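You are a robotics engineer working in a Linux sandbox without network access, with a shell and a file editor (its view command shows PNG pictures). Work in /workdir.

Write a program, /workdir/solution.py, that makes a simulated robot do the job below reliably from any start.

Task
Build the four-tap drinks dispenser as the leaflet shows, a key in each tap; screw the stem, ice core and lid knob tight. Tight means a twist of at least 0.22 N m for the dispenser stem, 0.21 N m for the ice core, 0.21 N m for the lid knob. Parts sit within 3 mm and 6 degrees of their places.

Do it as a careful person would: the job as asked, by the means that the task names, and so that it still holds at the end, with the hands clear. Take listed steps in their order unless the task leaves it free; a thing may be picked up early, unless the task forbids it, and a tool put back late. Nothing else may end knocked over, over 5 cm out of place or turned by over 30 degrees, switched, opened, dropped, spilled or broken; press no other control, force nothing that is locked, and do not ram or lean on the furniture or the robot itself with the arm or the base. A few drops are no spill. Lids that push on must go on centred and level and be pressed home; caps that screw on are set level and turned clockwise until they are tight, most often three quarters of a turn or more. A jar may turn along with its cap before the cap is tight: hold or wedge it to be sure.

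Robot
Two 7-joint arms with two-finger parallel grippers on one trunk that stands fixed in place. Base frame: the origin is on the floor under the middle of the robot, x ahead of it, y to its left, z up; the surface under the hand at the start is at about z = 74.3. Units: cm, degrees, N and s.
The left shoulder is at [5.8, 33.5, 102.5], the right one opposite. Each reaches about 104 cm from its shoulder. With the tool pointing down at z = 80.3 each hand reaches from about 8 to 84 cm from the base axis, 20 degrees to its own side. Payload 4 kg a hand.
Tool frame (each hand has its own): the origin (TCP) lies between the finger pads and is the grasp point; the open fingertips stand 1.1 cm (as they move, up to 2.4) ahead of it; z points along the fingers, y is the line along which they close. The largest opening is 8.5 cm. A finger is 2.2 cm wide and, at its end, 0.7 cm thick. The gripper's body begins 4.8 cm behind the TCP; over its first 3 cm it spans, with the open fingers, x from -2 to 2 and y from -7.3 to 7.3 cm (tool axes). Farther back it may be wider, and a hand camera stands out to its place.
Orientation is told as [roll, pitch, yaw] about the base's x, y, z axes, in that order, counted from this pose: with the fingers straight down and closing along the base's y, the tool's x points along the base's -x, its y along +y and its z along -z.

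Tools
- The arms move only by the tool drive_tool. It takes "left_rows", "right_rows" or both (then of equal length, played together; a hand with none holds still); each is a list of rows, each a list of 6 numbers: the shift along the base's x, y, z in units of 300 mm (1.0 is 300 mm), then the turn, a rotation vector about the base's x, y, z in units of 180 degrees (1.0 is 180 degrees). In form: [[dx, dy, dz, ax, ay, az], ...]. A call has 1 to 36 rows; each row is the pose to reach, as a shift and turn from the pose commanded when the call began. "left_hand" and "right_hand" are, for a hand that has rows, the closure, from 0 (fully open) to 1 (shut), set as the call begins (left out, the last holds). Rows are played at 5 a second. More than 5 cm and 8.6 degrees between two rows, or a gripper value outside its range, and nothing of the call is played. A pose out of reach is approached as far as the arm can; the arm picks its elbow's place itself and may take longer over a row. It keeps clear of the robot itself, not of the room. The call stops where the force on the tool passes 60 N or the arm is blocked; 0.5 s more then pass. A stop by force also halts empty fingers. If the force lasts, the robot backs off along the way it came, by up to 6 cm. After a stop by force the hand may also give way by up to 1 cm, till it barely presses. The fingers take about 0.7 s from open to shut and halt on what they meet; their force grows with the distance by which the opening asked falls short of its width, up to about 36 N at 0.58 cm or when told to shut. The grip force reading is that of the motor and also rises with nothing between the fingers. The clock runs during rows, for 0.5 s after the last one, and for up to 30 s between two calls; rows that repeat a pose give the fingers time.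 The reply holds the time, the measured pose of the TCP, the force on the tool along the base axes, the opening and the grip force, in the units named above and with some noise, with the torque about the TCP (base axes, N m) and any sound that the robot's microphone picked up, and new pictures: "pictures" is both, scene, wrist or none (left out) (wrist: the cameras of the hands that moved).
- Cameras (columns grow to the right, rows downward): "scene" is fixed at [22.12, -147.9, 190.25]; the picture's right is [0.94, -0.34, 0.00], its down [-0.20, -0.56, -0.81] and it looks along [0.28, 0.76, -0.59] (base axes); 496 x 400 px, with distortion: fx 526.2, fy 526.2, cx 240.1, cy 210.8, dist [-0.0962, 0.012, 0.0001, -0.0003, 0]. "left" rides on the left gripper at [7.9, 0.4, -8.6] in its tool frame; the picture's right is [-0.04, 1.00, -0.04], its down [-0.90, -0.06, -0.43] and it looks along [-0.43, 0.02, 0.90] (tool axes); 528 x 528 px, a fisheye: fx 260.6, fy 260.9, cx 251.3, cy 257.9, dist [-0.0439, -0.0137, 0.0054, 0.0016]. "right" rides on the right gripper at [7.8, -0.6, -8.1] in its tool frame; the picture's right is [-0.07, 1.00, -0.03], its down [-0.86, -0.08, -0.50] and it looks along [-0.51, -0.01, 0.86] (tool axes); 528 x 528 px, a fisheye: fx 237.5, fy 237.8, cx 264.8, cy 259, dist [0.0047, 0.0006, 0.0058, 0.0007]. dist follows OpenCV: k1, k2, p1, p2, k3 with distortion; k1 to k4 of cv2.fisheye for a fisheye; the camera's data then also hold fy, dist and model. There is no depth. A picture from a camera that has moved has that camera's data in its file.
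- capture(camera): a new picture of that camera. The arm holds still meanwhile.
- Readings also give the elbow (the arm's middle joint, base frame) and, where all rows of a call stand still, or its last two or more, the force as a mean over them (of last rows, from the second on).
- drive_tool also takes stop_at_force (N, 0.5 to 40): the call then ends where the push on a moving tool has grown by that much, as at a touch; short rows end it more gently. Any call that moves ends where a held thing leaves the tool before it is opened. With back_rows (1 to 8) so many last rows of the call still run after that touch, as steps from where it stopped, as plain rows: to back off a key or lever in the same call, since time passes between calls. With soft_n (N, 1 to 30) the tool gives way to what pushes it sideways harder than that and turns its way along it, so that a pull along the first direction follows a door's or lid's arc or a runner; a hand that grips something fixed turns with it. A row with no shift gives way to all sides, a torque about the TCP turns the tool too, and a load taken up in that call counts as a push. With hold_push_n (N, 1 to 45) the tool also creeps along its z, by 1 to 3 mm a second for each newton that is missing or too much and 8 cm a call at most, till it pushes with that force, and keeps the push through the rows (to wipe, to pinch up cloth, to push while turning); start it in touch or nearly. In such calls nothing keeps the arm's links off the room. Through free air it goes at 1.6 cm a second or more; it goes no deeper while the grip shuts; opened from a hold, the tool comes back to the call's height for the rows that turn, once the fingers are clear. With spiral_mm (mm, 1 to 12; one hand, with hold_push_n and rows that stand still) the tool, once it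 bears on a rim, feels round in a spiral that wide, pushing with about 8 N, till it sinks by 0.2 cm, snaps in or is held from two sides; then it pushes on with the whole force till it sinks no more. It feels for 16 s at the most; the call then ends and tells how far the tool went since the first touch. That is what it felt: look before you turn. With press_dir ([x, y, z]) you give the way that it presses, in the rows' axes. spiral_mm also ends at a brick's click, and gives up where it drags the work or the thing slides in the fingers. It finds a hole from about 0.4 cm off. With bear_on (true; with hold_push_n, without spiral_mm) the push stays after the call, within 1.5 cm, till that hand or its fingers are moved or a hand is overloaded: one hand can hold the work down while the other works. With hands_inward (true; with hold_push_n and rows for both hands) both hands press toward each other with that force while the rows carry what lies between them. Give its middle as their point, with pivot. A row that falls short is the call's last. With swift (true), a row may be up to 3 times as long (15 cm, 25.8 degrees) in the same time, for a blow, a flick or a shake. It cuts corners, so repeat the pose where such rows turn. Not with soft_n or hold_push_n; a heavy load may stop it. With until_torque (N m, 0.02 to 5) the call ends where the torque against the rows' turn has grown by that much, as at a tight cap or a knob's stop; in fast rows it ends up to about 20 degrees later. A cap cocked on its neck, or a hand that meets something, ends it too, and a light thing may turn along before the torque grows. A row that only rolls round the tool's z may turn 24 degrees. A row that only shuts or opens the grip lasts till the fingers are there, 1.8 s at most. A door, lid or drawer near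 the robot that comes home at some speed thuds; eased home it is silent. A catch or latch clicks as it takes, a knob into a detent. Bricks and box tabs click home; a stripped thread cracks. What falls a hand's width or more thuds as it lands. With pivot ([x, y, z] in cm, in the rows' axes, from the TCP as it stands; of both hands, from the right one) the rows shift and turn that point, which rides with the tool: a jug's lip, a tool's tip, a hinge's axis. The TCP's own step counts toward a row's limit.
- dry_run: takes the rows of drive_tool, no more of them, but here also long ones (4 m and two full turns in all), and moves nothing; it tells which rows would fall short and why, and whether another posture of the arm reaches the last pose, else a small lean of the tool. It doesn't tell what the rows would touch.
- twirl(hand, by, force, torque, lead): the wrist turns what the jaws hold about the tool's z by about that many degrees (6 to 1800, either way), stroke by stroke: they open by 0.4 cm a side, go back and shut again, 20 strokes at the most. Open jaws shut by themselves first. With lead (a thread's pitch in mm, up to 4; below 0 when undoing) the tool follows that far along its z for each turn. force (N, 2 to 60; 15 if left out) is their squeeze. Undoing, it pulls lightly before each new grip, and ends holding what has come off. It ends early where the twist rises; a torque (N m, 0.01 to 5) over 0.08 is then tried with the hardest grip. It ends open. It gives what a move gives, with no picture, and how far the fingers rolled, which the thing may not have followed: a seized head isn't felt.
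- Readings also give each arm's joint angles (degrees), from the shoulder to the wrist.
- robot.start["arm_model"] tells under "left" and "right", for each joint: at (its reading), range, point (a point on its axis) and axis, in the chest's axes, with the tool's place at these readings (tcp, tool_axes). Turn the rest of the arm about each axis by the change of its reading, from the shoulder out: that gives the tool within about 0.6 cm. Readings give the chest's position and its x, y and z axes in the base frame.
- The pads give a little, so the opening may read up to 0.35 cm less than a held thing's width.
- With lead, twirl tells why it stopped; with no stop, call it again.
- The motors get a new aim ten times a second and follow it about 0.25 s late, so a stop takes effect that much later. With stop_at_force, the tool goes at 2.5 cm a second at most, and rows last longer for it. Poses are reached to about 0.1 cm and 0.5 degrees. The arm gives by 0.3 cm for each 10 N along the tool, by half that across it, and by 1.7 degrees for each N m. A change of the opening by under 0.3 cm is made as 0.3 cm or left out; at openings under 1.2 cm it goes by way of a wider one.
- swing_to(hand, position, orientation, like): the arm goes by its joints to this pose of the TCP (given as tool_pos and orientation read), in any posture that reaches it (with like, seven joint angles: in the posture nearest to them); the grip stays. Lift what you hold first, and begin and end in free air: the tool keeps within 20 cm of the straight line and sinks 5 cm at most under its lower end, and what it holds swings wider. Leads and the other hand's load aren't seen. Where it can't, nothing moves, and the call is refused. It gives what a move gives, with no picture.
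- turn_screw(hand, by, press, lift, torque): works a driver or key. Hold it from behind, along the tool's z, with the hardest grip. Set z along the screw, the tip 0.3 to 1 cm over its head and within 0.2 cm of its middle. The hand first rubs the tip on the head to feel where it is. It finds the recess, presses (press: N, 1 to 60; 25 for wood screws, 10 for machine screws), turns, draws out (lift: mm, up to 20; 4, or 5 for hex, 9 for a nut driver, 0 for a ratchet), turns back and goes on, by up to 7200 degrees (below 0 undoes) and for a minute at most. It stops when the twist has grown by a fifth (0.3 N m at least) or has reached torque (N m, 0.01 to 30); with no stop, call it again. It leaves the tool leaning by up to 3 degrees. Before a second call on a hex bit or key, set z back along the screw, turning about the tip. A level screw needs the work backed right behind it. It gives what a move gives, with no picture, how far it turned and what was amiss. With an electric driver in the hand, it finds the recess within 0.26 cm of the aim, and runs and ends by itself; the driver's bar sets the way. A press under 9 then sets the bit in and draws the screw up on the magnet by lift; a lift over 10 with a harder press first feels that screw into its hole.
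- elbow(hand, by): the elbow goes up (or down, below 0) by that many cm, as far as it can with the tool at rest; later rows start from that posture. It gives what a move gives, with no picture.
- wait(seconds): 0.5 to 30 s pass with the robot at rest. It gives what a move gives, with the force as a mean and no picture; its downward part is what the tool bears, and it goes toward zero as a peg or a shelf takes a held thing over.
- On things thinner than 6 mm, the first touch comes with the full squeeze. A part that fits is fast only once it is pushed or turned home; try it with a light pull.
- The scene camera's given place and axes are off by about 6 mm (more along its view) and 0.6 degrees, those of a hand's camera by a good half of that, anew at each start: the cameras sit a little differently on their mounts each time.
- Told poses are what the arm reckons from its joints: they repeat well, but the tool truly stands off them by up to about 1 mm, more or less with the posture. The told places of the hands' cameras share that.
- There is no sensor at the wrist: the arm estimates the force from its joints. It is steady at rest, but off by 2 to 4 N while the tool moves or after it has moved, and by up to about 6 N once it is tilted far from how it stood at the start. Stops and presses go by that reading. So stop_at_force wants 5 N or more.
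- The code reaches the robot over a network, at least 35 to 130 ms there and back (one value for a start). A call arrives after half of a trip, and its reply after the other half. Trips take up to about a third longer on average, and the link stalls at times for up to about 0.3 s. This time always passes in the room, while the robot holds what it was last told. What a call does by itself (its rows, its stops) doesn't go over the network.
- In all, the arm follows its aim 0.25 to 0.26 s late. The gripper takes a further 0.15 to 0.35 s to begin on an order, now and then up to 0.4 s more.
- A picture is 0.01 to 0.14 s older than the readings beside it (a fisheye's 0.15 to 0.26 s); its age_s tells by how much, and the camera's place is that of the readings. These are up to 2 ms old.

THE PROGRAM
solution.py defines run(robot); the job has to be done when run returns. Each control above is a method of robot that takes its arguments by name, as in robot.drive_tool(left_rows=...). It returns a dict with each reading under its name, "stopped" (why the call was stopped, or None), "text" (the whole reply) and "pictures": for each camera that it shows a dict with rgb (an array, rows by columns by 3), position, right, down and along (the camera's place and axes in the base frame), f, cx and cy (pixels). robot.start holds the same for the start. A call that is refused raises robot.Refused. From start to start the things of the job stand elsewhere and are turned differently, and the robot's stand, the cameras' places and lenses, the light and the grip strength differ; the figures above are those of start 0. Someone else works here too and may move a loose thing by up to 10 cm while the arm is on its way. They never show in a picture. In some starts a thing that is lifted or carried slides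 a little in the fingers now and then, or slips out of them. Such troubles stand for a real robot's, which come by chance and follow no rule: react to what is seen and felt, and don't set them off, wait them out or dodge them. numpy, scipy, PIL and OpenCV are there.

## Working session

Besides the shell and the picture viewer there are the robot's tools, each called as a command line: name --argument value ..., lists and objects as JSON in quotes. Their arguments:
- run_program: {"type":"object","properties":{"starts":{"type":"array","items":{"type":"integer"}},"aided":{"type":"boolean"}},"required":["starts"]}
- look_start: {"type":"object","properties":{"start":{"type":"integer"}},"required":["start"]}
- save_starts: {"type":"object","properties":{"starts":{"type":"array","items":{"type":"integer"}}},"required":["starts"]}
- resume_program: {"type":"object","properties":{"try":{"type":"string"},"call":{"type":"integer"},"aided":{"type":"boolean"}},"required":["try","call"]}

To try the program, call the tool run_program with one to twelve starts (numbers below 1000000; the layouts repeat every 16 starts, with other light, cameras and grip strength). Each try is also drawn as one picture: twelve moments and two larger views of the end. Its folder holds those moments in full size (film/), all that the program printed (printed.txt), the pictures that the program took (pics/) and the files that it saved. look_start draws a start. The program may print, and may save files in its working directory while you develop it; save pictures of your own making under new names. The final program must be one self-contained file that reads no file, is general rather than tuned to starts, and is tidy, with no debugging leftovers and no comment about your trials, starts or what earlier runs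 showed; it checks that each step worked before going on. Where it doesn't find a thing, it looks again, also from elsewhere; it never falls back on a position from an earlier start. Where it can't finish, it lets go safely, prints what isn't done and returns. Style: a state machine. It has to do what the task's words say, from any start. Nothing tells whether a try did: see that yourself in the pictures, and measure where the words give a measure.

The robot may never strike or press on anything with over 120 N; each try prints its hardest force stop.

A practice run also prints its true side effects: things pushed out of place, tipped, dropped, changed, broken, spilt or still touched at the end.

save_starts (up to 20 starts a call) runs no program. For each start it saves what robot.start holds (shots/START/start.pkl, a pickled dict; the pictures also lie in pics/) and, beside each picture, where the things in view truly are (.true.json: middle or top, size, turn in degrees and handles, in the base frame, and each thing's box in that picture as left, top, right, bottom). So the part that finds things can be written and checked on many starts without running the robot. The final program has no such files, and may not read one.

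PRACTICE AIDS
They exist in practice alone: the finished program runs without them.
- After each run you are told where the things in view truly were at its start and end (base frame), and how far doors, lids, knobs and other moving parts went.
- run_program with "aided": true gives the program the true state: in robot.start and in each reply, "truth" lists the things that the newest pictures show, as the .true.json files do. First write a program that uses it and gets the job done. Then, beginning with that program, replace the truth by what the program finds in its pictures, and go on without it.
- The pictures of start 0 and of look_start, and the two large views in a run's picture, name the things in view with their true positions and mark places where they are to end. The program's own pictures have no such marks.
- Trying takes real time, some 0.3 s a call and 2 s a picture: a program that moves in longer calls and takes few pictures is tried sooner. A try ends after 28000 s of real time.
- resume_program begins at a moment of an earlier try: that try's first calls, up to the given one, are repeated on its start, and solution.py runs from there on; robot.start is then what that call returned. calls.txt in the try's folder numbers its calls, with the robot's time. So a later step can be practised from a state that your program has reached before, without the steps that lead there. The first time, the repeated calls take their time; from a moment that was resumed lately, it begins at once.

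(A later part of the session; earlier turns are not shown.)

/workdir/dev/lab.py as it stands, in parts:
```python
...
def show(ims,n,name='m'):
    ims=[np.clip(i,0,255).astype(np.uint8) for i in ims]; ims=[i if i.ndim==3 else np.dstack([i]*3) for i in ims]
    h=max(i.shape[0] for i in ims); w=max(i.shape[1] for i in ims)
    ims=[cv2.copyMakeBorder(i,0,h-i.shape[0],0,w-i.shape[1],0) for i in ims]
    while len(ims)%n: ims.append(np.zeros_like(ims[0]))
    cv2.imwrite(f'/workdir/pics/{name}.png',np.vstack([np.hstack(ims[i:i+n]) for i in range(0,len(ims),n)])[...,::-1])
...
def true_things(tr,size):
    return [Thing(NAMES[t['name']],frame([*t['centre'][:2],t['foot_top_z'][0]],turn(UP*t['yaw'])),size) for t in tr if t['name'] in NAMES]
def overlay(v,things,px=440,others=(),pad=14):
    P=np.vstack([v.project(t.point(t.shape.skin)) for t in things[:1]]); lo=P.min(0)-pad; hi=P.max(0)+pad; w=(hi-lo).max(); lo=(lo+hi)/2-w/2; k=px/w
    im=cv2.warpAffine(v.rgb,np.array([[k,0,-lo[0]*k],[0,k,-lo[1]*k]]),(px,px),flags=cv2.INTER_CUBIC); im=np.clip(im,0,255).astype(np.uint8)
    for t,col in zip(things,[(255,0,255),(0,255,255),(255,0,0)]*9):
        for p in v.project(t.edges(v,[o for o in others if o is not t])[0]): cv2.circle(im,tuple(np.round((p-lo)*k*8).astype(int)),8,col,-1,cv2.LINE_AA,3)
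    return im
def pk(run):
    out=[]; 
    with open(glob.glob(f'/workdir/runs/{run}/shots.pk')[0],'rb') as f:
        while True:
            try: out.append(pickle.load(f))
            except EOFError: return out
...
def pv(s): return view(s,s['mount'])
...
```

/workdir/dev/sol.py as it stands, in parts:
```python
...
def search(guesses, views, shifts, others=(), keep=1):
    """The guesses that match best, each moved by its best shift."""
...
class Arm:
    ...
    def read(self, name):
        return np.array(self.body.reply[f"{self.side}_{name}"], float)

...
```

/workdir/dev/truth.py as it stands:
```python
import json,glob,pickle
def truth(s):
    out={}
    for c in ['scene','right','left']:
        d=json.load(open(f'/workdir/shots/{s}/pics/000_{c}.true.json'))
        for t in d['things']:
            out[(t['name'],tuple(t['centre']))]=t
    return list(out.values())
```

run_program --starts '[0,1,2,3,4,9]' --aided true

```text
start 0: the program ran to its end; ended at 366 s after 115 calls; force stops 0; side effects: none; picture: runs/019_start0/film.png
truly, at the start (base frame, cm): dispenser foot middle [71.3, -7.8, 77.0], turned -114.0 degrees; drip pan middle [75.3, -27.5, 75.1], turned -90.0 degrees; drip grid middle [73.2, 10.8, 75.4], turned -111.0 degrees; tap ring middle [68.2, 26.7, 76.1], turned -47.0 degrees; tap key middle [55.8, -26.0, 76.5], turned -32.0 degrees; tap key middle [56.0, -30.2, 76.5], turned -13.0 degrees; tap key middle [56.1, -34.5, 76.5], turned -8.0 degrees; tap key middle [56.2, -38.8, 76.5], turned -117.0 degrees; rubber seal middle [58.3, -7.2, 75.7], turned 108.0 degrees; glass globe middle [85.3, 32.3, 78.3], turned -62.0 degrees; strainer ring middle [67.7, -49.6, 75.1], turned -69.0 degrees; dispenser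 lid middle [80.6, -48.7, 76.2], turned -85.0 degrees; dispenser stem middle [55.2, 10.4, 80.1], turned -95.0 degrees; ice core middle [62.8, -38.5, 80.3], turned -95.0 degrees; lid knob middle [61.7, -29.6, 75.8], turned -93.0 degrees; key block middle [56.0, -32.4, 75.2], turned -88.0 degrees
truly, at the end (base frame, cm): dispenser foot middle [55.3, 10.9, 77.0], turned -111.0 degrees; drip pan middle [55.4, 10.9, 76.6], turned -80.0 degrees; drip grid middle [55.3, 10.9, 77.3], turned -112.0 degrees; tap ring middle [68.2, 26.7, 76.1], turned -47.0 degrees; tap key middle [55.8, -26.0, 76.5], turned -32.0 degrees; tap key middle [56.0, -30.2, 76.5], turned -13.0 degrees; tap key middle [56.1, -34.5, 76.5], turned -8.0 degrees; tap key middle [56.2, -38.8, 76.5], turned -117.0 degrees; rubber seal middle [58.3, -7.2, 75.7], turned 108.0 degrees; glass globe middle [85.3, 32.3, 78.3], turned -62.0 degrees; strainer ring middle [67.7, -49.6, 75.1], turned -69.0 degrees; dispenser lid middle [80.6, -48.7, 76.2], turned -85.0 degrees; dispenser stem middle [55.3, 10.9, 84.2], turned -169.0 degrees; ice core middle [66.7, -32.6, 75.8], turned -32.0 degrees; lid knob middle [61.7, -29.6, 75.8], turned -93.0 degrees
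foot, lift: the right arm was stopped: stopped in row 4 (right hand): the arm was blocked; the commanded pose is now the measured one
foot, aim: the right arm was stopped: stopped in row 8 (right hand): the arm was blocked; the commanded pose is now the measured one
stem, screw: it did not get tight
stem, aim: the right arm was stopped: stopped in row 11 (right hand): the arm was blocked; the commanded pose is now the measured one
stem, aim: the right arm was stopped: stopped in row 8 (right hand): the arm was blocked; the commanded pose is now the measured one
stem, aim: the right arm was stopped: stopped in row 8 (right hand): the arm was blocked; the commanded pose is now the measured one
stem, lower: it caught on the way down
stem, lower: it caught on the way down
stem, lower: it caught on the way down
stem, lower: it caught on the way down
Not done: stem, tap ring, key, key, key, key, seal, globe, ice core, strainer, lid, knob

start 1: the program ran to its end; ended at 370 s after 120 calls; force stops 0; side effects: none; picture: runs/019_start1/film.png
truly, at the start (base frame, cm): dispenser foot middle [67.6, -15.4, 77.2], turned -114.0 degrees; drip pan middle [80.2, 8.4, 75.1], turned -107.0 degrees; drip grid middle [77.3, -29.6, 75.5], turned -92.0 degrees; tap ring middle [63.2, 21.5, 76.2], turned -39.0 degrees; tap key middle [55.8, -26.4, 76.6], turned -33.0 degrees; tap key middle [56.5, -30.8, 76.6], turned -75.0 degrees; tap key middle [57.3, -35.2, 76.6], turned -147.0 degrees; tap key middle [58.1, -39.6, 76.6], turned 35.0 degrees; rubber seal middle [53.6, -0.9, 75.7], turned -86.0 degrees; glass globe middle [88.5, 25.6, 78.6], turned -67.0 degrees; strainer ring middle [60.9, -54.1, 75.1], turned -74.0 degrees; dispenser lid middle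 [77.5, -51.6, 76.3], turned -92.0 degrees; dispenser stem middle [64.3, 4.9, 80.3], turned -93.0 degrees; ice core middle [67.2, -41.3, 80.5], turned -65.0 degrees; lid knob middle [63.6, -29.5, 75.9], turned -88.0 degrees; key block middle [56.9, -33.0, 75.2], turned -80.0 degrees
truly, at the end (base frame, cm): dispenser foot middle [64.5, 4.9, 77.2], turned -142.0 degrees; drip pan middle [64.6, 4.9, 76.7], turned -118.0 degrees; drip grid middle [64.6, 4.9, 77.4], turned -70.0 degrees; tap ring middle [63.2, 21.5, 76.2], turned -39.0 degrees; tap key middle [55.8, -26.4, 76.6], turned -33.0 degrees; tap key middle [56.5, -30.8, 76.6], turned -75.0 degrees; tap key middle [57.3, -35.2, 76.6], turned -147.0 degrees; tap key middle [58.1, -39.6, 76.6], turned 35.0 degrees; rubber seal middle [53.4, -0.6, 75.7], turned -85.0 degrees; glass globe middle [88.5, 25.6, 78.6], turned -67.0 degrees; strainer ring middle [60.9, -54.1, 75.1], turned -74.0 degrees; dispenser lid middle [77.5, -51.6, 76.3], turned -92.0 degrees; dispenser stem middle [64.5, 4.9, 84.6], turned 133.0 degrees; ice core middle [67.2, -41.3, 80.5], turned -65.0 degrees; lid knob middle [63.6, -29.5, 75.9], turned -88.0 degrees
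foot, lift: the right arm was stopped: stopped in row 4 (right hand): the arm was blocked; the commanded pose is now the measured one
foot, aim: the right arm was stopped: stopped in row 8 (right hand): the arm was blocked; the commanded pose is now the measured one
stem, screw: it did not get tight
stem, aim: the right arm was stopped: stopped in row 10 (right hand): the arm was blocked; the commanded pose is now the measured one
stem, aim: the right arm was stopped: stopped in row 8 (right hand): the arm was blocked; the commanded pose is now the measured one
stem, lower: it caught on the way down
stem, lower: it caught on the way down
stem, lower: it caught on the way down
stem, lower: it caught on the way down
stem, lower: it caught on the way down
Not done: stem, tap ring, key, key, key, key, seal, globe, ice core, strainer, lid, knob

start 2: the program ran to its end; ended at 408 s after 131 calls; force stops 0; side effects: none; picture: runs/019_start2/film.png
truly, at the start (base frame, cm): dispenser foot middle [70.6, -26.4, 76.7], turned -80.0 degrees; drip pan middle [83.8, -6.2, 74.8], turned -98.0 degrees; drip grid middle [70.2, -45.9, 75.1], turned -101.0 degrees; tap ring middle [72.3, 6.8, 75.8], turned -49.0 degrees; tap key middle [53.8, -40.1, 76.2], turned 64.0 degrees; tap key middle [53.0, -44.2, 76.2], turned 19.0 degrees; tap key middle [52.2, -48.3, 76.2], turned -17.0 degrees; tap key middle [51.4, -52.4, 76.2], turned -10.0 degrees; rubber seal middle [54.9, -15.7, 75.3], turned 103.0 degrees; glass globe middle [86.3, 10.3, 78.0], turned -87.0 degrees; strainer ring middle [57.9, -65.6, 74.8], turned -94.0 degrees; dispenser lid middle [72.0, -67.2, 75.8], turned -126.0 degrees; dispenser stem middle [68.1, -11.0, 79.7], turned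 -121.0 degrees; ice core middle [57.1, -48.7, 79.9], turned -76.0 degrees; lid knob middle [50.8, -32.0, 75.5], turned -114.0 degrees; seal rest middle [55.0, -15.9, 74.5], turned -84.0 degrees
truly, at the end (base frame, cm): drip pan middle [66.3, -26.1, 76.3], turned -76.0 degrees; drip grid middle [66.3, -26.2, 76.9], turned -104.0 degrees; tap ring middle [72.3, 6.8, 75.8], turned -49.0 degrees; tap key middle [53.8, -40.1, 76.2], turned 64.0 degrees; tap key middle [53.0, -44.2, 76.2], turned 19.0 degrees; tap key middle [52.2, -48.3, 76.2], turned -17.0 degrees; tap key middle [51.4, -52.4, 76.2], turned -10.0 degrees; rubber seal middle [54.9, -15.7, 75.3], turned 103.0 degrees; glass globe middle [86.3, 10.3, 78.0], turned -87.0 degrees; strainer ring middle [57.9, -65.6, 74.8], turned -94.0 degrees; dispenser lid middle [72.0, -67.2, 75.8], turned -126.0 degrees; dispenser stem middle [66.2, -26.2, 84.1], turned 163.0 degrees; ice core middle [57.1, -48.7, 79.9], turned -76.0 degrees; lid knob middle [50.8, -32.0, 75.5], turned -114.0 degrees; key block middle [52.6, -46.2, 74.9], turned -101.0 degrees
stem, screw: the fingers did not close on it
stem, recover: it slipped out of the fingers
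stem, find: it was not found
stem, find: it was not found
Not done: stem, tap ring, key, key, key, key, seal, globe, ice core, strainer, lid, knob

start 3: the program ran to its end; ended at 485 s after 150 calls; force stops 0; side effects: none; picture: runs/019_start3/film.png
truly, at the start (base frame, cm): dispenser foot middle [72.2, -22.4, 76.4], turned -59.0 degrees; drip pan middle [85.5, -1.6, 74.5], turned -67.0 degrees; drip grid middle [76.8, -42.6, 74.9], turned -104.0 degrees; tap ring middle [66.3, 19.2, 75.5], turned -74.0 degrees; tap key middle [56.3, -37.2, 75.9], turned 65.0 degrees; tap key middle [55.7, -41.3, 75.9], turned -26.0 degrees; tap key middle [55.2, -45.5, 75.9], turned 173.0 degrees; tap key middle [54.6, -49.6, 75.9], turned 24.0 degrees; rubber seal middle [60.6, -3.7, 75.0], turned 52.0 degrees; glass globe middle [91.6, 18.7, 77.7], turned -140.0 degrees; strainer ring middle [57.8, -57.5, 74.5], turned -86.0 degrees; dispenser lid middle [74.6, -61.4, 75.6], turned -102.0 degrees; dispenser stem middle [68.9, -4.8, 79.4], turned -139.0 degrees; ice core middle [63.9, -47.6, 79.6], turned -120.0 degrees; lid knob middle [63.2, -40.1, 75.3], turned -104.0 degrees; key block middle [55.4, -43.4, 74.6], turned -98.0 degrees
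truly, at the end (base frame, cm): dispenser foot middle [65.2, -23.3, 76.4], turned -167.0 degrees; drip pan middle [65.2, -23.3, 76.0], turned 170.0 degrees; drip grid middle [65.1, -23.3, 76.6], turned 164.0 degrees; tap ring middle [66.3, 19.2, 75.5], turned -74.0 degrees; tap key middle [56.3, -37.2, 75.9], turned 65.0 degrees; tap key middle [55.7, -41.3, 75.9], turned -26.0 degrees; tap key middle [55.2, -45.5, 75.9], turned 173.0 degrees; tap key middle [54.6, -49.6, 75.9], turned 24.0 degrees; rubber seal middle [60.6, -3.7, 75.0], turned 52.0 degrees; glass globe middle [91.6, 18.7, 77.7], turned -140.0 degrees; strainer ring middle [57.8, -57.5, 74.5], turned -86.0 degrees; dispenser lid middle [74.6, -61.4, 75.6], turned -102.0 degrees; dispenser stem middle [65.2, -23.3, 83.4], turned -103.0 degrees; ice core middle [63.9, -47.6, 79.6], turned -120.0 degrees; lid knob middle [63.2, -40.1, 75.3], turned -104.0 degrees; key block middle [55.4, -43.4, 74.6], turned -98.0 degrees
foot, lift: it slipped out of the fingers
drip pan, lower: it caught on the way down
stem, screw: it did not get tight
stem, aim: the foot is not where it was
stem, screw: it did not get tight
stem, aim: it slipped out of the fingers
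Not done: stem, tap ring, key, key, key, key, seal, globe, ice core, strainer, lid, knob

start 4: the program ran to its end; ended at 96 s after 34 calls; force stops 0; side effects: none; picture: runs/019_start4/film.png
truly, at the start (base frame, cm): dispenser foot middle [74.2, -16.2, 77.3], turned -76.0 degrees; drip pan middle [87.4, 4.6, 75.3], turned -88.0 degrees; drip grid middle [66.7, 21.2, 75.7], turned -94.0 degrees; tap ring middle [74.4, -32.5, 76.4], turned -57.0 degrees; tap key middle [53.9, -22.1, 76.8], turned 174.0 degrees; tap key middle [54.4, -26.5, 76.8], turned -87.0 degrees; tap key middle [54.9, -30.9, 76.8], turned 76.0 degrees; tap key middle [55.5, -35.3, 76.8], turned -109.0 degrees; rubber seal middle [55.8, -0.1, 75.8], turned 50.0 degrees; glass globe middle [90.6, 26.2, 78.7], turned -91.0 degrees; strainer ring middle [63.1, -48.1, 75.3], turned -85.0 degrees; dispenser lid middle [77.9, -47.6, 76.4], turned -72.0 degrees; dispenser stem middle [63.7, -0.4, 80.5], turned -100.0 degrees; ice core middle [63.4, -37.9, 80.7], turned -94.0 degrees; lid knob middle [61.1, -25.4, 76.1], turned -43.0 degrees; seal rest middle [55.8, -0.1, 75.1], turned -130.0 degrees
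truly, at the end (base frame, cm): dispenser foot middle [67.8, -17.6, 77.3], turned -105.0 degrees; drip pan middle [87.4, 4.6, 75.3], turned -88.0 degrees; drip grid middle [66.7, 21.2, 75.7], turned -94.0 degrees; tap ring middle [74.4, -32.5, 76.4], turned -57.0 degrees; tap key middle [52.1, -22.3, 76.8], turned 107.0 degrees; tap key middle [53.2, -26.6, 76.8], turned -81.0 degrees; tap key middle [54.2, -31.0, 76.8], turned 83.0 degrees; tap key middle [55.2, -35.3, 76.8], turned -103.0 degrees; rubber seal middle [55.8, -0.1, 75.8], turned 50.0 degrees; glass globe middle [90.6, 26.2, 78.7], turned -91.0 degrees; strainer ring middle [63.1, -48.1, 75.3], turned -85.0 degrees; dispenser lid middle [77.9, -47.6, 76.4], turned -72.0 degrees; dispenser stem middle [63.7, -0.4, 80.5], turned -100.0 degrees; ice core middle [63.4, -37.9, 80.7], turned -94.0 degrees; lid knob middle [60.4, -25.9, 76.1], turned -13.0 degrees
foot, lift: the right arm was stopped: stopped in row 4 (right hand): the arm was blocked; the commanded pose is now the measured one
foot, aim: the right arm was stopped: stopped in row 6 (right hand): the arm was blocked; the commanded pose is now the measured one
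foot, aim: the right arm was stopped: stopped in row 6 (right hand): the arm was blocked; the commanded pose is now the measured one
foot, aim: the right arm was stopped: stopped in row 6 (right hand): the arm was blocked; the commanded pose is now the measured one
foot, aim: the right arm was stopped: stopped in row 5 (right hand): the arm was blocked; the commanded pose is now the measured one
foot, aim: the right arm was stopped: stopped in row 5 (right hand): the arm was blocked; the commanded pose is now the measured one
foot, lower: it caught on the way down
foot, aim: the right arm was stopped: stopped in row 6 (right hand): the arm was blocked; the commanded pose is now the measured one
Not done: foot, drip pan, drip grid, stem, tap ring, key, key, key, key, seal, globe, ice core, strainer, lid, knob

start 9: the program ran to its end; ended at 398 s after 127 calls; force stops 0; side effects: none; picture: runs/019_start9/film.png
truly, at the start (base frame, cm): dispenser foot middle [74.4, -22.0, 77.3], turned -91.0 degrees; drip pan middle [82.2, 2.7, 75.2], turned -69.0 degrees; drip grid middle [71.3, -60.8, 75.6], turned -101.0 degrees; tap ring middle [67.9, 13.9, 76.3], turned -52.0 degrees; tap key middle [51.1, -31.7, 76.7], turned 82.0 degrees; tap key middle [50.2, -36.1, 76.7], turned 3.0 degrees; tap key middle [49.2, -40.5, 76.7], turned -153.0 degrees; tap key middle [48.3, -44.8, 76.7], turned 175.0 degrees; rubber seal middle [60.2, -15.6, 75.8], turned 65.0 degrees; glass globe middle [84.9, 23.0, 78.7], turned -84.0 degrees; strainer ring middle [55.7, -57.4, 75.2], turned -145.0 degrees; dispenser lid middle [68.8, -40.9, 76.4], turned -108.0 degrees; dispenser stem middle [65.3, -1.1, 80.4], turned -108.0 degrees; ice core middle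 [55.1, -48.7, 80.6], turned -94.0 degrees; lid knob middle [50.7, -26.0, 76.0], turned -57.0 degrees; key block middle [49.7, -38.3, 75.3], turned -102.0 degrees
truly, at the end (base frame, cm): dispenser foot middle [65.1, -0.9, 77.3], turned 136.0 degrees; drip pan middle [65.0, -0.8, 76.8], turned 133.0 degrees; drip grid middle [65.2, -0.8, 77.5], turned 138.0 degrees; tap ring middle [67.9, 13.9, 76.3], turned -52.0 degrees; tap key middle [51.1, -31.7, 76.7], turned 82.0 degrees; tap key middle [50.2, -36.1, 76.7], turned 3.0 degrees; tap key middle [49.2, -40.5, 76.7], turned -153.0 degrees; tap key middle [48.3, -44.8, 76.7], turned 175.0 degrees; rubber seal middle [54.1, -3.5, 75.8], turned 146.0 degrees; glass globe middle [84.9, 23.0, 78.7], turned -84.0 degrees; strainer ring middle [55.7, -57.4, 75.2], turned -145.0 degrees; dispenser lid middle [76.6, -46.1, 76.4], turned -112.0 degrees; dispenser stem middle [65.1, -0.9, 85.0], turned -5.0 degrees; ice core middle [55.1, -48.7, 80.6], turned -94.0 degrees; lid knob middle [50.7, -26.0, 76.0], turned -57.0 degrees; key block middle [49.7, -38.3, 75.3], turned -102.0 degrees
foot, lift: the right arm was stopped: stopped in row 4 (right hand): the arm was blocked; the commanded pose is now the measured one
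stem, screw: it did not get tight
stem, aim: the right arm was stopped: stopped in row 36 (right hand): the arm was blocked; the commanded pose is now the measured one
stem, aim: the right arm was stopped: stopped in row 11 (right hand): the arm was blocked; the commanded pose is now the measured one
stem, lower: it caught on the way down
stem, lower: it caught on the way down
stem, lower: it caught on the way down
stem, lower: it caught on the way down
stem, lower: it caught on the way down
Not done: stem, tap ring, key, key, key, key, seal, globe, ice core, strainer, lid, knob
```

```bash
cd /workdir && for d in runs/019_*; do echo "== $d"; cut -c1-150 $d/printed.txt; done
```

```text
== runs/019_start0
foot, lift: the right arm was stopped: stopped in row 4 (right hand): the arm was blocked; the commanded pose is now the measured one
foot, aim: the right arm was stopped: stopped in row 8 (right hand): the arm was blocked; the commanded pose is now the measured one
stem, screw: it did not get tight
stem, aim: the right arm was stopped: stopped in row 11 (right hand): the arm was blocked; the commanded pose is now the measured one
stem, aim: the right arm was stopped: stopped in row 8 (right hand): the arm was blocked; the commanded pose is now the measured one
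stem, aim: the right arm was stopped: stopped in row 8 (right hand): the arm was blocked; the commanded pose is now the measured one
stem, lower: it caught on the way down
stem, lower: it caught on the way down
stem, lower: it caught on the way down
stem, lower: it caught on the way down
Not done: stem, tap ring, key, key, key, key, seal, globe, ice core, strainer, lid, knob
== runs/019_start1
foot, lift: the right arm was stopped: stopped in row 4 (right hand): the arm was blocked; the commanded pose is now the measured one
foot, aim: the right arm was stopped: stopped in row 8 (right hand): the arm was blocked; the commanded pose is now the measured one
stem, screw: it did not get tight
stem, aim: the right arm was stopped: stopped in row 10 (right hand): the arm was blocked; the commanded pose is now the measured one
stem, aim: the right arm was stopped: stopped in row 8 (right hand): the arm was blocked; the commanded pose is now the measured one
stem, lower: it caught on the way down
stem, lower: it caught on the way down
stem, lower: it caught on the way down
stem, lower: it caught on the way down
stem, lower: it caught on the way down
Not done: stem, tap ring, key, key, key, key, seal, globe, ice core, strainer, lid, knob
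== runs/019_start2
stem, screw: the fingers did not close on it
stem, recover: it slipped out of the fingers
stem, find: it was not found
stem, find: it was not found
Not done: stem, tap ring, key, key, key, key, seal, globe, ice core, strainer, lid, knob
== runs/019_start3
foot, lift: it slipped out of the fingers
drip pan, lower: it caught on the way down
stem, screw: it did not get tight
stem, aim: the foot is not where it was
stem, screw: it did not get tight
stem, aim: it slipped out of the fingers
Not done: stem, tap ring, key, key, key, key, seal, globe, ice core, strainer, lid, knob
== runs/019_start4
foot, lift: the right arm was stopped: stopped in row 4 (right hand): the arm was blocked; the commanded pose is now the measured one
foot, aim: the right arm was stopped: stopped in row 6 (right hand): the arm was blocked; the commanded pose is now the measured one
foot, aim: the right arm was stopped: stopped in row 6 (right hand): the arm was blocked; the commanded pose is now the measured one
foot, aim: the right arm was stopped: stopped in row 6 (right hand): the arm was blocked; the commanded pose is now the measured one
foot, aim: the right arm was stopped: stopped in row 5 (right hand): the arm was blocked; the commanded pose is now the measured one
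foot, aim: the right arm was stopped: stopped in row 5 (right hand): the arm was blocked; the commanded pose is now the measured one
foot, lower: it caught on the way down
foot, aim: the right arm was stopped: stopped in row 6 (right hand): the arm was blocked; the commanded pose is now the measured one
Not done: foot, drip pan, drip grid, stem, tap ring, key, key, key, key, seal, globe, ice core, strainer, lid, knob
== runs/019_start9
foot, lift: the right arm was stopped: stopped in row 4 (right hand): the arm was blocked; the commanded pose is now the measured one
stem, screw: it did not get tight
stem, aim: the right arm was stopped: stopped in row 36 (right hand): the arm was blocked; the commanded pose is now the measured one
stem, aim: the right arm was stopped: stopped in row 11 (right hand): the arm was blocked; the commanded pose is now the measured one
stem, lower: it caught on the way down
stem, lower: it caught on the way down
stem, lower: it caught on the way down
stem, lower: it caught on the way down
stem, lower: it caught on the way down
Not done: stem, tap ring, key, key, key, key, seal, globe, ice core, strainer, lid, knob
```

```bash
cd /workdir && cat > dev/lg.py <<'EOF'
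"""lg.py run pattern before after [nth]: compact log lines round the nth match"""
import sys,re
run,pat,b,a=sys.argv[1:5]; n=int(sys.argv[5]) if len(sys.argv)>5 else 0
L=open(f"/workdir/runs/{run.replace('_','_start')}/log.txt").read().split('\n')
i=[k for k,l in enumerate(L) if re.search(pat,l)][n]
for l in L[max(0,i-int(b)):i+int(a)+1]:
    if '-q' not in sys.argv: l=re.sub(r' q\[.*? (-?\d+)\]',r' q\1',l)
    l=re.sub(r'stopped in row (\d+) \(\w+ hand\): ',r'STOP\1 ',l); l=re.sub(r"[{}']| t\d+\.\d|; the commanded.*|stop_at_|hold_|until_",'',l)
    print(re.sub(' +',' ',l)[:190])
EOF
python dev/lg.py 019_0 '!! lift' 8 6; echo; python dev/lg.py 019_0 'hold_push' 8 16; echo;  python dev/lg.py 019_9 'hold_push' 5 20; echo; python dev/lg.py 019_2 'hold_push' 8 8
```

```text
PLAN foot right [71.33 -7.88 74.36] -> spot [ 57. -62. 74.36] tilt 10 cost 0.1
 c11 r 20 [71.15 -7.97 83.35] [-0.1 10.0 -149.9] F[-0.2 -0.3 -0.1] T[0.08 0.15 -0.03] g6.51/0.2 q-2 
 fit v[14] foot m0.73 d[-0.07 -0.05 -0. ] err[-0.04 -0.13 0.06] tilt 0
 c12 r 4 [71.14 -8.09 83.36] [-0.1 10.0 -149.9] F[-0.2 0.0 0.1] T[0.02 0.18 -0.05] g4.11/0.0 q-2 
 c13 r 4 force: 12 [71.06 -8.03 78.63] [-0.1 9.9 -149.9] F[1.6 -0.6 -0.6] T[0.12 0.22 -0.09] g4.11/0.1 q-2 
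 c14 r 6 [71.02 -7.98 78.66] [-0.2 9.9 -150.1] F[0.6 1.2 -0.3] T[0.22 0.35 -0.36] g2.28/36.0 q-3 
 fit v[15] foot m0.70 d[-0.09 0.02 0. ] err[-0.13 -0.11 0.06] tilt 0
 c15 r 4 [70.22 -8.13 78.68] [-0.5 7.6 -150.1] F[-0.2 0.2 -6.3] T[-0.24 0.02 -0.34] g2.28/36.1 q-2 STOP4 the arm was blocked
!! lift foot: Setback(the right arm was stopped: STOP4 the arm was blocked
 c16 r 2 [69.97 -8.3 78.73] [-0.9 7.0 -150.1] F[-0.4 1.0 -12.8] T[0.01 0.08 -0.09] g2.28/36.2 q-2 stops so far: 1
 RECOVER -> AIM cpu 0
 c17 r 23 [65.28 -14.81 78.64] [-3.2 -1.3 -156.2] F[-2.0 5.6 -13.0] T[-0.55 0.02 -0.07] g2.28/34.5 q-3 STOP8 the arm was blocked
!! aim foot: Setback(the right arm was stopped: STOP8 the arm was blocked
 c18 r 3 [65.81 -15.18 81.34] [-3.5 -0.5 -156.3] F[0.1 -1.0 -15.4] T[0.2 0.27 -0.15] g2.19/35.6 q-2 stops so far: 2
 RECOVER -> AIM cpu 0

 fit v[31] stem m0.65 d[0.12 0.12 0. ] err[0.11 0.02 0.01] tilt 1
 c50 r 4 [55.24 10.29 85.27] [0.0 0.3 -120.0] F[1.2 0.9 -3.2] T[-0.04 0.33 -0.1] g3.39/35.4 q6 stops so far: 2
 hold v32 stem m0.67 err[0.06 0.02 0.01] tilt 1
 c51 r 24 [53.02 -60.9 88.24] [0.1 0.1 165.0] F[-1.0 0.1 -4.7] T[0.02 -0.16 -0.05] g3.39/35.0 q7 stops so far: 2
 hold v33 stem m0.57 err[ 0.07 -0.09 0.08] tilt 1
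 fit v[33] foot m0.77 d[-0.06 0.13 0. ] err[-0.08 0.08 0.06] tilt 0
 c52 r 5 [56.81 -61.86 87.59] [0.0 0.2 165.0] F[-1.0 0.4 -3.3] T[0.13 -0.14 -0.06] g3.39/35.7 q7 stops so far: 2
 c53 r 12 force: 6 [56.96 -61.85 87.09] [0.0 0.2 165.0] F[-0.8 0.3 -3.2] T[0.14 -0.18 -0.15] g3.39/35.7 q7 STOP7 the force on the tool changed by as much as was asked
 c54 r 3 push_n: 8 spiral_mm: 3 press_dir: [0 0 -1] [56.98 -61.95 86.07] [0.0 0.5 165.1] F[-1.1 1.1 1.5] T[0.06 -0.17 -0.23] g3.39/35.8 q7 STOP3 it sank and bears again or is held from two s
 c55 r 20 push_n: 5 [57.21 -61.96 86.01] [0.0 0.5 16.5] F[-4.7 2.0 3.1] T[0.08 0.15 0.06] g3.39/35.7 q-121 stops so far: 2
 c56 r 4 [57.21 -61.95 86.02] [0.0 0.5 16.4] F[0.4 0.3 -1.2] T[0.07 0.18 0.04] g4.41/0.2 q-121 stops so far: 2
 c57 r 1 [57.2 -61.92 85.82] [0.1 -0.2 16.9] F[0.7 -0.3 -1.5] T[0.2 0.15 0.1] g4.41/0.1 q-120 stops so far: 2
 c58 r 13 [57.14 -62.04 85.69] [0.3 0.1 -63.0] F[0.4 0.7 -0.6] T[0.21 0.05 -0.02] g4.41/0.0 q110 stops so far: 2
 c59 r 6 [57.12 -62.06 85.8] [0.2 0.0 -63.1] F[-0.1 -1.4 -0.5] T[0.14 0.09 -0.07] g3.36/36.2 q110 stops so far: 2
 c60 r 13 push_n: 5 torque: 0.4 [57.12 -61.94 85.67] [-0.1 -0.4 27.5] F[-2.0 0.6 3.2] T[-0.07 0.12 -0.03] g3.36/36.2 q-129 stops so far: 2
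 c61 r 4 [57.12 -61.94 85.67] [-0.1 -0.4 27.5] F[0.1 0.7 -1.0] T[-0.1 0.04 -0.04] g4.35/0.0 q-129 stops so far: 2
 c62 r 1 [57.12 -62.0 85.46] [0.0 0.2 27.1] F[0.0 0.9 -0.1] T[-0.2 0.14 -0.1] g4.35/0.1 q-129 stops so far: 2
 c63 r 14 [57.14 -62.0 85.45] [0.1 0.2 -43.4] F[-0.6 -0.1 -0.6] T[0.29 0.23 -0.21] g4.35/0.0 q130 stops so far: 2
 c64 r 6 [57.12 -62.0 85.42] [0.0 0.2 -43.5] F[-0.2 0.2 -0.8] T[0.16 0.41 -0.16] g3.36/36.1 q129 stops so far: 2
 c65 r 14 push_n: 5 torque: 0.4 [57.12 -61.97 85.31] [0.0 0.0 27.2] F[-0.6 2.0 3.4] T[0.01 0.32 -0.12] g3.36/36.2 q-126 stops so far: 2
 c66 r 4 [57.12 -61.97 85.31] [0.0 0.0 27.2] F[0.8 1.1 -0.7] T[-0.07 0.26 -0.13] g4.35/0.1 q-126 stops so far: 2
 c67 r 1 [57.02 -61.96 85.16] [-0.1 0.0 27.2] F[0.3 1.4 1.8] T[-0.04 0.18 -0.15] g4.35/0.0 q-126 stops so far: 2
 c68 r 14 [57.05 -62.0 85.27] [0.3 0.1 -46.9] F[2.2 -1.5 4.1] T[0.08 0.29 -0.07] g4.35/0.1 q128 stops so far: 2
 c69 r 6 [57.07 -61.99 85.27] [0.4 -0.2 -46.8] F[1.8 -2.2 3.8] T[0.32 0.09 -0.16] g3.36/35.9 q128 stops so far: 2
 c70 r 14 push_n: 5 torque: 0.4 [57.08 -61.98 85.17] [0.1 0.0 25.8] F[0.2 1.0 6.4] T[0.1 0.4 -0.02] g3.36/35.7 q-124 stops so far: 2

 c61 r 15 [61.13 -29.94 88.68] [0.1 -0.3 -165.1] F[0.4 0.0 -2.2] T[0.04 0.04 -0.12] g3.53/38.4 q4 stops so far: 1
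 hold v38 stem m0.56 err[ 0.21 0.06 -0.07] tilt 0
 fit v[38] foot m0.63 d[-0.08 -0.03 -0. ] err[ 0.03 -0.04 -0.08] tilt 0
 c62 r 5 [64.98 -28.95 88.17] [0.0 0.1 -165.0] F[0.6 0.7 -3.3] T[-0.14 0.18 0.09] g3.53/38.7 q4 stops so far: 1
 c63 r 12 force: 6 [64.88 -28.9 87.54] [0.0 0.1 -165.0] F[0.9 0.5 -2.7] T[-0.11 0.28 0.11] g3.53/38.3 q4 STOP7 the force on the tool changed by as much as was asked
 c64 r 3 push_n: 8 spiral_mm: 3 press_dir: [0 0 -1] [65.06 -28.91 86.62] [-0.6 0.8 -165.1] F[2.1 0.3 -2.8] T[0.31 0.15 0.02] g3.49/38.4 q5 STOP3 it sank and bears again or is held from two s
 c65 r 20 push_n: 5 [65.16 -28.84 86.56] [-0.7 0.8 46.6] F[-7.8 -2.8 3.0] T[0.15 0.14 0.11] g3.49/38.7 q-125 stops so far: 1
 c66 r 4 [65.15 -28.85 86.56] [-0.7 0.8 46.5] F[0.8 0.5 -0.7] T[0.12 0.23 0.06] g4.46/0.0 q-125 stops so far: 1
 c67 r 1 [65.48 -28.71 86.38] [0.1 0.0 46.5] F[0.5 0.4 0.2] T[0.01 0.29 0.2] g4.46/0.1 q-125 stops so far: 1
 c68 r 13 [65.52 -28.75 86.43] [0.2 0.0 -28.4] F[0.3 -0.9 2.2] T[0.08 0.05 0.18] g4.46/0.1 q113 stops so far: 1
 c69 r 6 [65.28 -29.23 86.48] [-1.3 0.2 -28.9] F[-3.5 -6.3 2.9] T[-0.52 0.63 0.2] g3.53/39.2 q113 stops so far: 1
 c70 r 13 push_n: 5 torque: 0.4 [65.63 -28.77 86.36] [0.8 0.4 58.6] F[2.8 -1.0 4.7] T[0.04 0.29 0.26] g3.53/38.8 q-131 stops so far: 1
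 c71 r 4 [65.63 -28.78 86.37] [0.8 0.4 58.6] F[1.1 0.8 -0.1] T[0.04 0.16 0.23] g4.54/0.1 q-130 stops so far: 1
 c72 r 1 [65.2 -28.8 86.35] [-0.1 0.2 58.6] F[5.2 1.8 0.6] T[-0.15 0.73 0.27] g4.54/0.1 q-131 stops so far: 1
 c73 r 14 [65.13 -29.22 86.45] [0.2 -0.1 -11.0] F[1.7 -5.7 5.2] T[0.34 0.18 0.14] g4.54/0.0 q131 stops so far: 1
 c74 r 6 [65.14 -28.96 86.43] [0.5 -0.2 -10.4] F[0.6 -3.6 6.2] T[0.62 -0.09 0.13] g3.49/38.9 q132 stops so far: 1
 c75 r 14 push_n: 5 torque: 0.4 [64.91 -29.07 86.32] [-0.1 0.5 58.1] F[-0.6 -3.6 5.8] T[0.05 0.92 0.3] g3.49/39.0 q-126 stops so far: 1
 c76 r 4 [64.92 -29.07 86.32] [-0.1 0.5 58.1] F[1.4 -0.1 -1.1] T[0.05 0.4 0.28] g4.46/0.1 q-126 stops so far: 1
 c77 r 1 [65.03 -28.97 86.32] [-0.3 -0.9 58.0] F[-4.2 -2.7 5.6] T[0.11 0.02 0.2] g4.46/0.1 q-126 stops so far: 1
 c78 r 13 [65.02 -28.68 86.42] [0.7 -1.1 -16.3] F[-6.5 -2.7 7.6] T[0.14 -0.22 0.14] g4.46/0.1 q126 stops so far: 1
 c79 r 6 [65.0 -28.78 86.44] [0.2 -0.6 -16.4] F[-5.2 -2.3 7.9] T[-0.11 0.14 0.14] g3.53/38.5 q126 stops so far: 1
 c80 r 14 push_n: 5 torque: 0.4 [65.06 -28.88 86.32] [-0.3 -0.2 57.5] F[-0.6 -2.6 5.8] T[0.09 0.53 0.18] g3.49/39.3 q-124 stops so far: 1
 c81 r 4 [65.05 -28.88 86.32] [-0.3 -0.2 57.5] F[1.7 -0.1 0.4] T[-0.05 0.24 0.17] g4.54/0.1 q-124 stops so far: 1
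 c82 r 1 [65.1 -28.88 86.32] [-0.6 -0.5 57.5] F[-4.7 -2.1 5.5] T[0.09 -0.12 0.18] g4.54/0.0 q-124 stops so far: 1
 c83 r 13 [65.12 -28.73 86.4] [0.3 -0.6 -18.6] F[-5.4 -0.8 5.6] T[0.08 0.05 -0.13] g4.54/0.1 q122 stops so far: 1
 c84 r 6 [65.1 -28.81 86.43] [0.0 -0.3 -18.5] F[-5.9 -2.2 5.5] T[0.03 0.18 -0.09] g3.49/39.0 q123 stops so far: 1

 fit v[33] stem m0.62 d[ 0.12 -0.03 0. ] err[0.13 0.04 0. ] tilt 1
 c48 r 4 [68.13 -11.03 84.86] [0.4 -0.4 -150.1] F[-2.9 0.7 -2.7] T[-0.17 -0.43 -0.12] g3.31/39.8 q-1 
 hold v34 stem m0.62 err[ 0.14 -0.06 0.06] tilt 1
 c49 r 11 [61.18 -26.9 87.79] [0.3 -0.1 -164.7] F[-1.2 0.0 -2.2] T[0.05 -0.14 -0.01] g3.31/39.8 q-6 
 hold v35 stem m0.57 err[ 0.08 -0.06 -0.01] tilt 1
 fit v[35] foot m0.63 d[-0. 0.02 0. ] err[-0.02 -0.11 0.01] tilt 0
 c50 r 5 [65.11 -25.84 87.18] [0.4 -0.5 -165.2] F[-3.4 0.6 -1.4] T[-0.23 -0.47 -0.06] g3.31/40.3 q-6 
 c51 r 12 force: 6 [65.18 -25.76 85.71] [0.6 -0.4 -165.2] F[-2.0 2.4 -0.7] T[-0.49 -0.46 -0.11] g3.31/39.8 q-6 STOP11 the force on the tool changed by as much as was asked
 c52 r 20 push_n: 5 [65.12 -25.81 85.64] [0.7 -0.4 46.7] F[-7.5 3.0 2.4] T[-0.15 -0.43 0.02] g3.31/40.0 q-133 
 c53 r 4 [65.11 -25.8 85.65] [0.6 -0.4 46.7] F[-1.7 0.8 0.2] T[-0.09 -0.21 0.0] g4.33/0.1 q-133 
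 c54 r 1 [65.39 -26.07 85.55] [-0.3 0.2 46.8] F[-1.7 1.4 -0.1] T[-0.24 -0.13 -0.02] g4.29/0.1 q-133 
 c55 r 14 [65.35 -26.07 85.59] [-0.2 -0.2 -20.4] F[-2.3 1.2 -0.7] T[-0.23 -0.39 -0.12] g4.29/0.0 q120 
 c56 r 6 [65.43 -25.93 85.63] [0.1 -0.2 -20.3] F[-1.5 3.1 1.0] T[-0.04 -0.41 -0.03] g3.31/39.6 q120 
 c57 r 13 push_n: 5 torque: 0.4 [66.07 -26.14 85.63] [-1.0 -0.6 60.3] F[9.8 0.5 4.5] T[-0.14 0.04 0.02] g3.31/39.8 q-127 
 c58 r 4 [66.28 -26.15 85.51] [-0.1 -0.4 60.1] F[-1.2 1.4 0.4] T[-0.37 -0.04 -0.08] g4.33/0.0 q-127 
 c59 r 1 [65.06 -26.29 85.46] [-1.0 0.1 59.7] F[9.8 -3.9 2.8] T[-0.18 -0.15 -0.03] g4.48/6.3 q-128 
 c60 r 14 [64.34 -25.84 84.91] [0.4 -0.3 -12.0] F[-2.7 1.3 -0.9] T[-0.1 -0.32 -0.07] g4.29/0.0 q126 
```

```bash
cd /workdir && python dev/lg.py 019_4 '!! lift' 4 17 0 -q | grep -v RECOV; sed -n 64,70p runs/019_start9/calls.txt; grep -h -o "stopped in row.*" runs/019*/log.txt | sed 's/stopped in row [0-9]* ([a-z]* hand)//; s/[0-9.]\+/N/g; s/{.stops so far.: N}//' | sort | uniq -c | cut -c1-260; cd dev; python -c "
from lab import *
S=pk('019_start9'); print([ (s['call'],s['goal'][:3,3],[t['centre'] for t in s['truth'] if 'foot' in t['name']]) for s in S[38:39]])"
```

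```text
 c13 r 4 force: 12 [73.97 -16.4 78.86] [0.1 10.2 -149.9] F[-0.5 -0.8 -0.3] T[0.04 -0.17 -0.11] g4.11/0.1 q[2 63 -26 55 24 56 5] 
 c14 r 6 [73.93 -16.33 78.86] [-0.1 10.1 -150.1] F[-1.2 1.8 0.0] T[-0.12 -0.01 0.12] g2.29/34.9 q[2 63 -26 55 24 56 5] 
 fit v[15] foot m0.67 d[ 0.01 -0.01 0. ] err[-0.04 -0.06 -0.03] tilt 0
 c15 r 4 [73.05 -16.44 78.88] [-0.6 7.9 -150.1] F[-3.1 -3.6 2.6] T[0.16 -0.23 -0.35] g2.29/34.6 q[3 63 -25 54 23 59 6] STOP4 the arm was blocked
!! lift foot: Setback(the right arm was stopped: STOP4 the arm was blocked
 c16 r 2 [72.88 -16.42 78.89] [-0.7 7.5 -150.1] F[1.5 -2.6 -7.8] T[0.22 -0.04 0.08] g2.29/34.8 q[3 63 -25 54 23 60 6] stops so far: 1
 c17 r 24 [70.16 -16.48 79.35] [-4.6 -0.5 -150.2] F[1.6 -1.1 -13.9] T[-0.03 -0.34 -0.03] g2.29/34.6 q[4 66 -25 46 19 73 8] STOP6 the arm was blocked
!! aim foot: Setback(the right arm was stopped: STOP6 the arm was blocked
 c18 r 2 [69.92 -16.66 79.39] [-4.9 -1.1 -150.2] F[0.4 -0.1 -12.8] T[-0.17 -0.25 -0.11] g2.29/34.7 q[4 66 -27 46 21 74 8] stops so far: 2
 c19 r 24 [67.38 -16.88 79.78] [-8.6 -9.0 -149.9] F[-0.9 -1.1 -12.8] T[0.08 -0.48 -0.27] g2.29/34.4 q[6 70 -25 37 17 87 10] STOP6 the arm was blocked
!! aim foot: Setback(the right arm was stopped: STOP6 the arm was blocked
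 c20 r 2 [67.05 -17.06 79.81] [-8.9 -9.6 -149.8] F[0.3 1.1 -14.8] T[-0.08 -0.12 -0.06] g2.29/34.9 q[5 70 -25 37 17 87 10] stops so far: 3
 c21 r 19 [64.38 -17.43 80.26] [-12.1 -17.6 -149.1] F[-2.3 -1.8 -14.1] T[0.01 -0.43 -0.38] g2.29/35.0 q[7 74 -23 27 14 100 11] STOP6 the arm was blocked
!! aim foot: Setback(the right arm was stopped: STOP6 the arm was blocked
 c22 r 2 [63.68 -17.47 80.13] [-12.9 -19.2 -148.8] F[1.4 -1.5 -14.4] T[0.13 -0.2 -0.2] g2.29/34.4 q[8 75 -23 26 14 102 11] stops so far: 4
 c23 r 20 [60.4 -18.17 80.72] [-16.6 -26.3 -147.5] F[0.7 -1.3 -14.9] T[-0.13 -0.21 -0.3] g2.29/33.7 q[8 77 -22 24 12 110 11] STOP5 the arm was blocked
!! aim foot: Setback(the right arm was stopped: STOP5 the arm was blocked
 c24 r 3 [59.38 -18.23 81.59] [-18.0 -28.9 -146.8] F[-1.1 -1.2 -18.0] T[-0.14 -0.12 -0.37] g2.29/34.4 q[8 78 -22 22 11 114 11] stops so far: 5
64 202.2 s drive_tool
65 206.8 s drive_tool
66 209.1 s drive_tool
67 209.9 s drive_tool
68 214.8 s drive_tool
69 217.2 s drive_tool
70 225.1 s drive_tool
      2 : it sank and bears again or is held from two sides; the commanded pose is now the measured one {'the right tool went since the first touch': [N -N -N] 'stops so far': N}
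      1 : it sank and bears again or is held from two sides; the commanded pose is now the measured one {'the right tool went since the first touch': [N N -N] 'stops so far': N}
     19 : the arm was blocked; the commanded pose is now the measured one 
     19 : the arm was blocked; the commanded pose is now the measured one')
     33 : the force on the tool changed by as much as was asked; the commanded pose now lies on the row's line as far along as the tool got 
      3 : the held thing left the tool; the commanded pose is now the measured one 
      2 : the torque grew by the amount asked; the commanded pose is now the measured one 
[(61, array([ 65.21, -28.91,  78.64]), [[65.1, -28.9, 77.3]])]
```

```bash
cd /workdir/dev; cat > t_x.py <<'EOF'
from lab import *
for s in range(16):
    c=[t['centre'] for t in truth(s) if 'foot' in t['name']][0]; print(s,round(min(math.hypot(c[0]-6,c[1]-y) for y in(33,-33))),end='; ')
ims=[]
for run,ns in(('019_start9',(35,36,38)),('019_start2',(32,33,35))):
    S=pk(run)
    for n in ns:
        s=S[n]; t=[t for t in true_things(s['truth'],s['size']) if t.kind=='stem']; ims.append(overlay(pv(s),t,480,pad=25))
show(ims,3)
EOF
python t_x.py
```

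```text
0 70; 1 64; 2 65; 3 67; 4 70; 5 72; 6 61; 7 68; 8 69; 9 69; 10 69; 11 68; 12 72; 13 60; 14 68; 15 58; 
```

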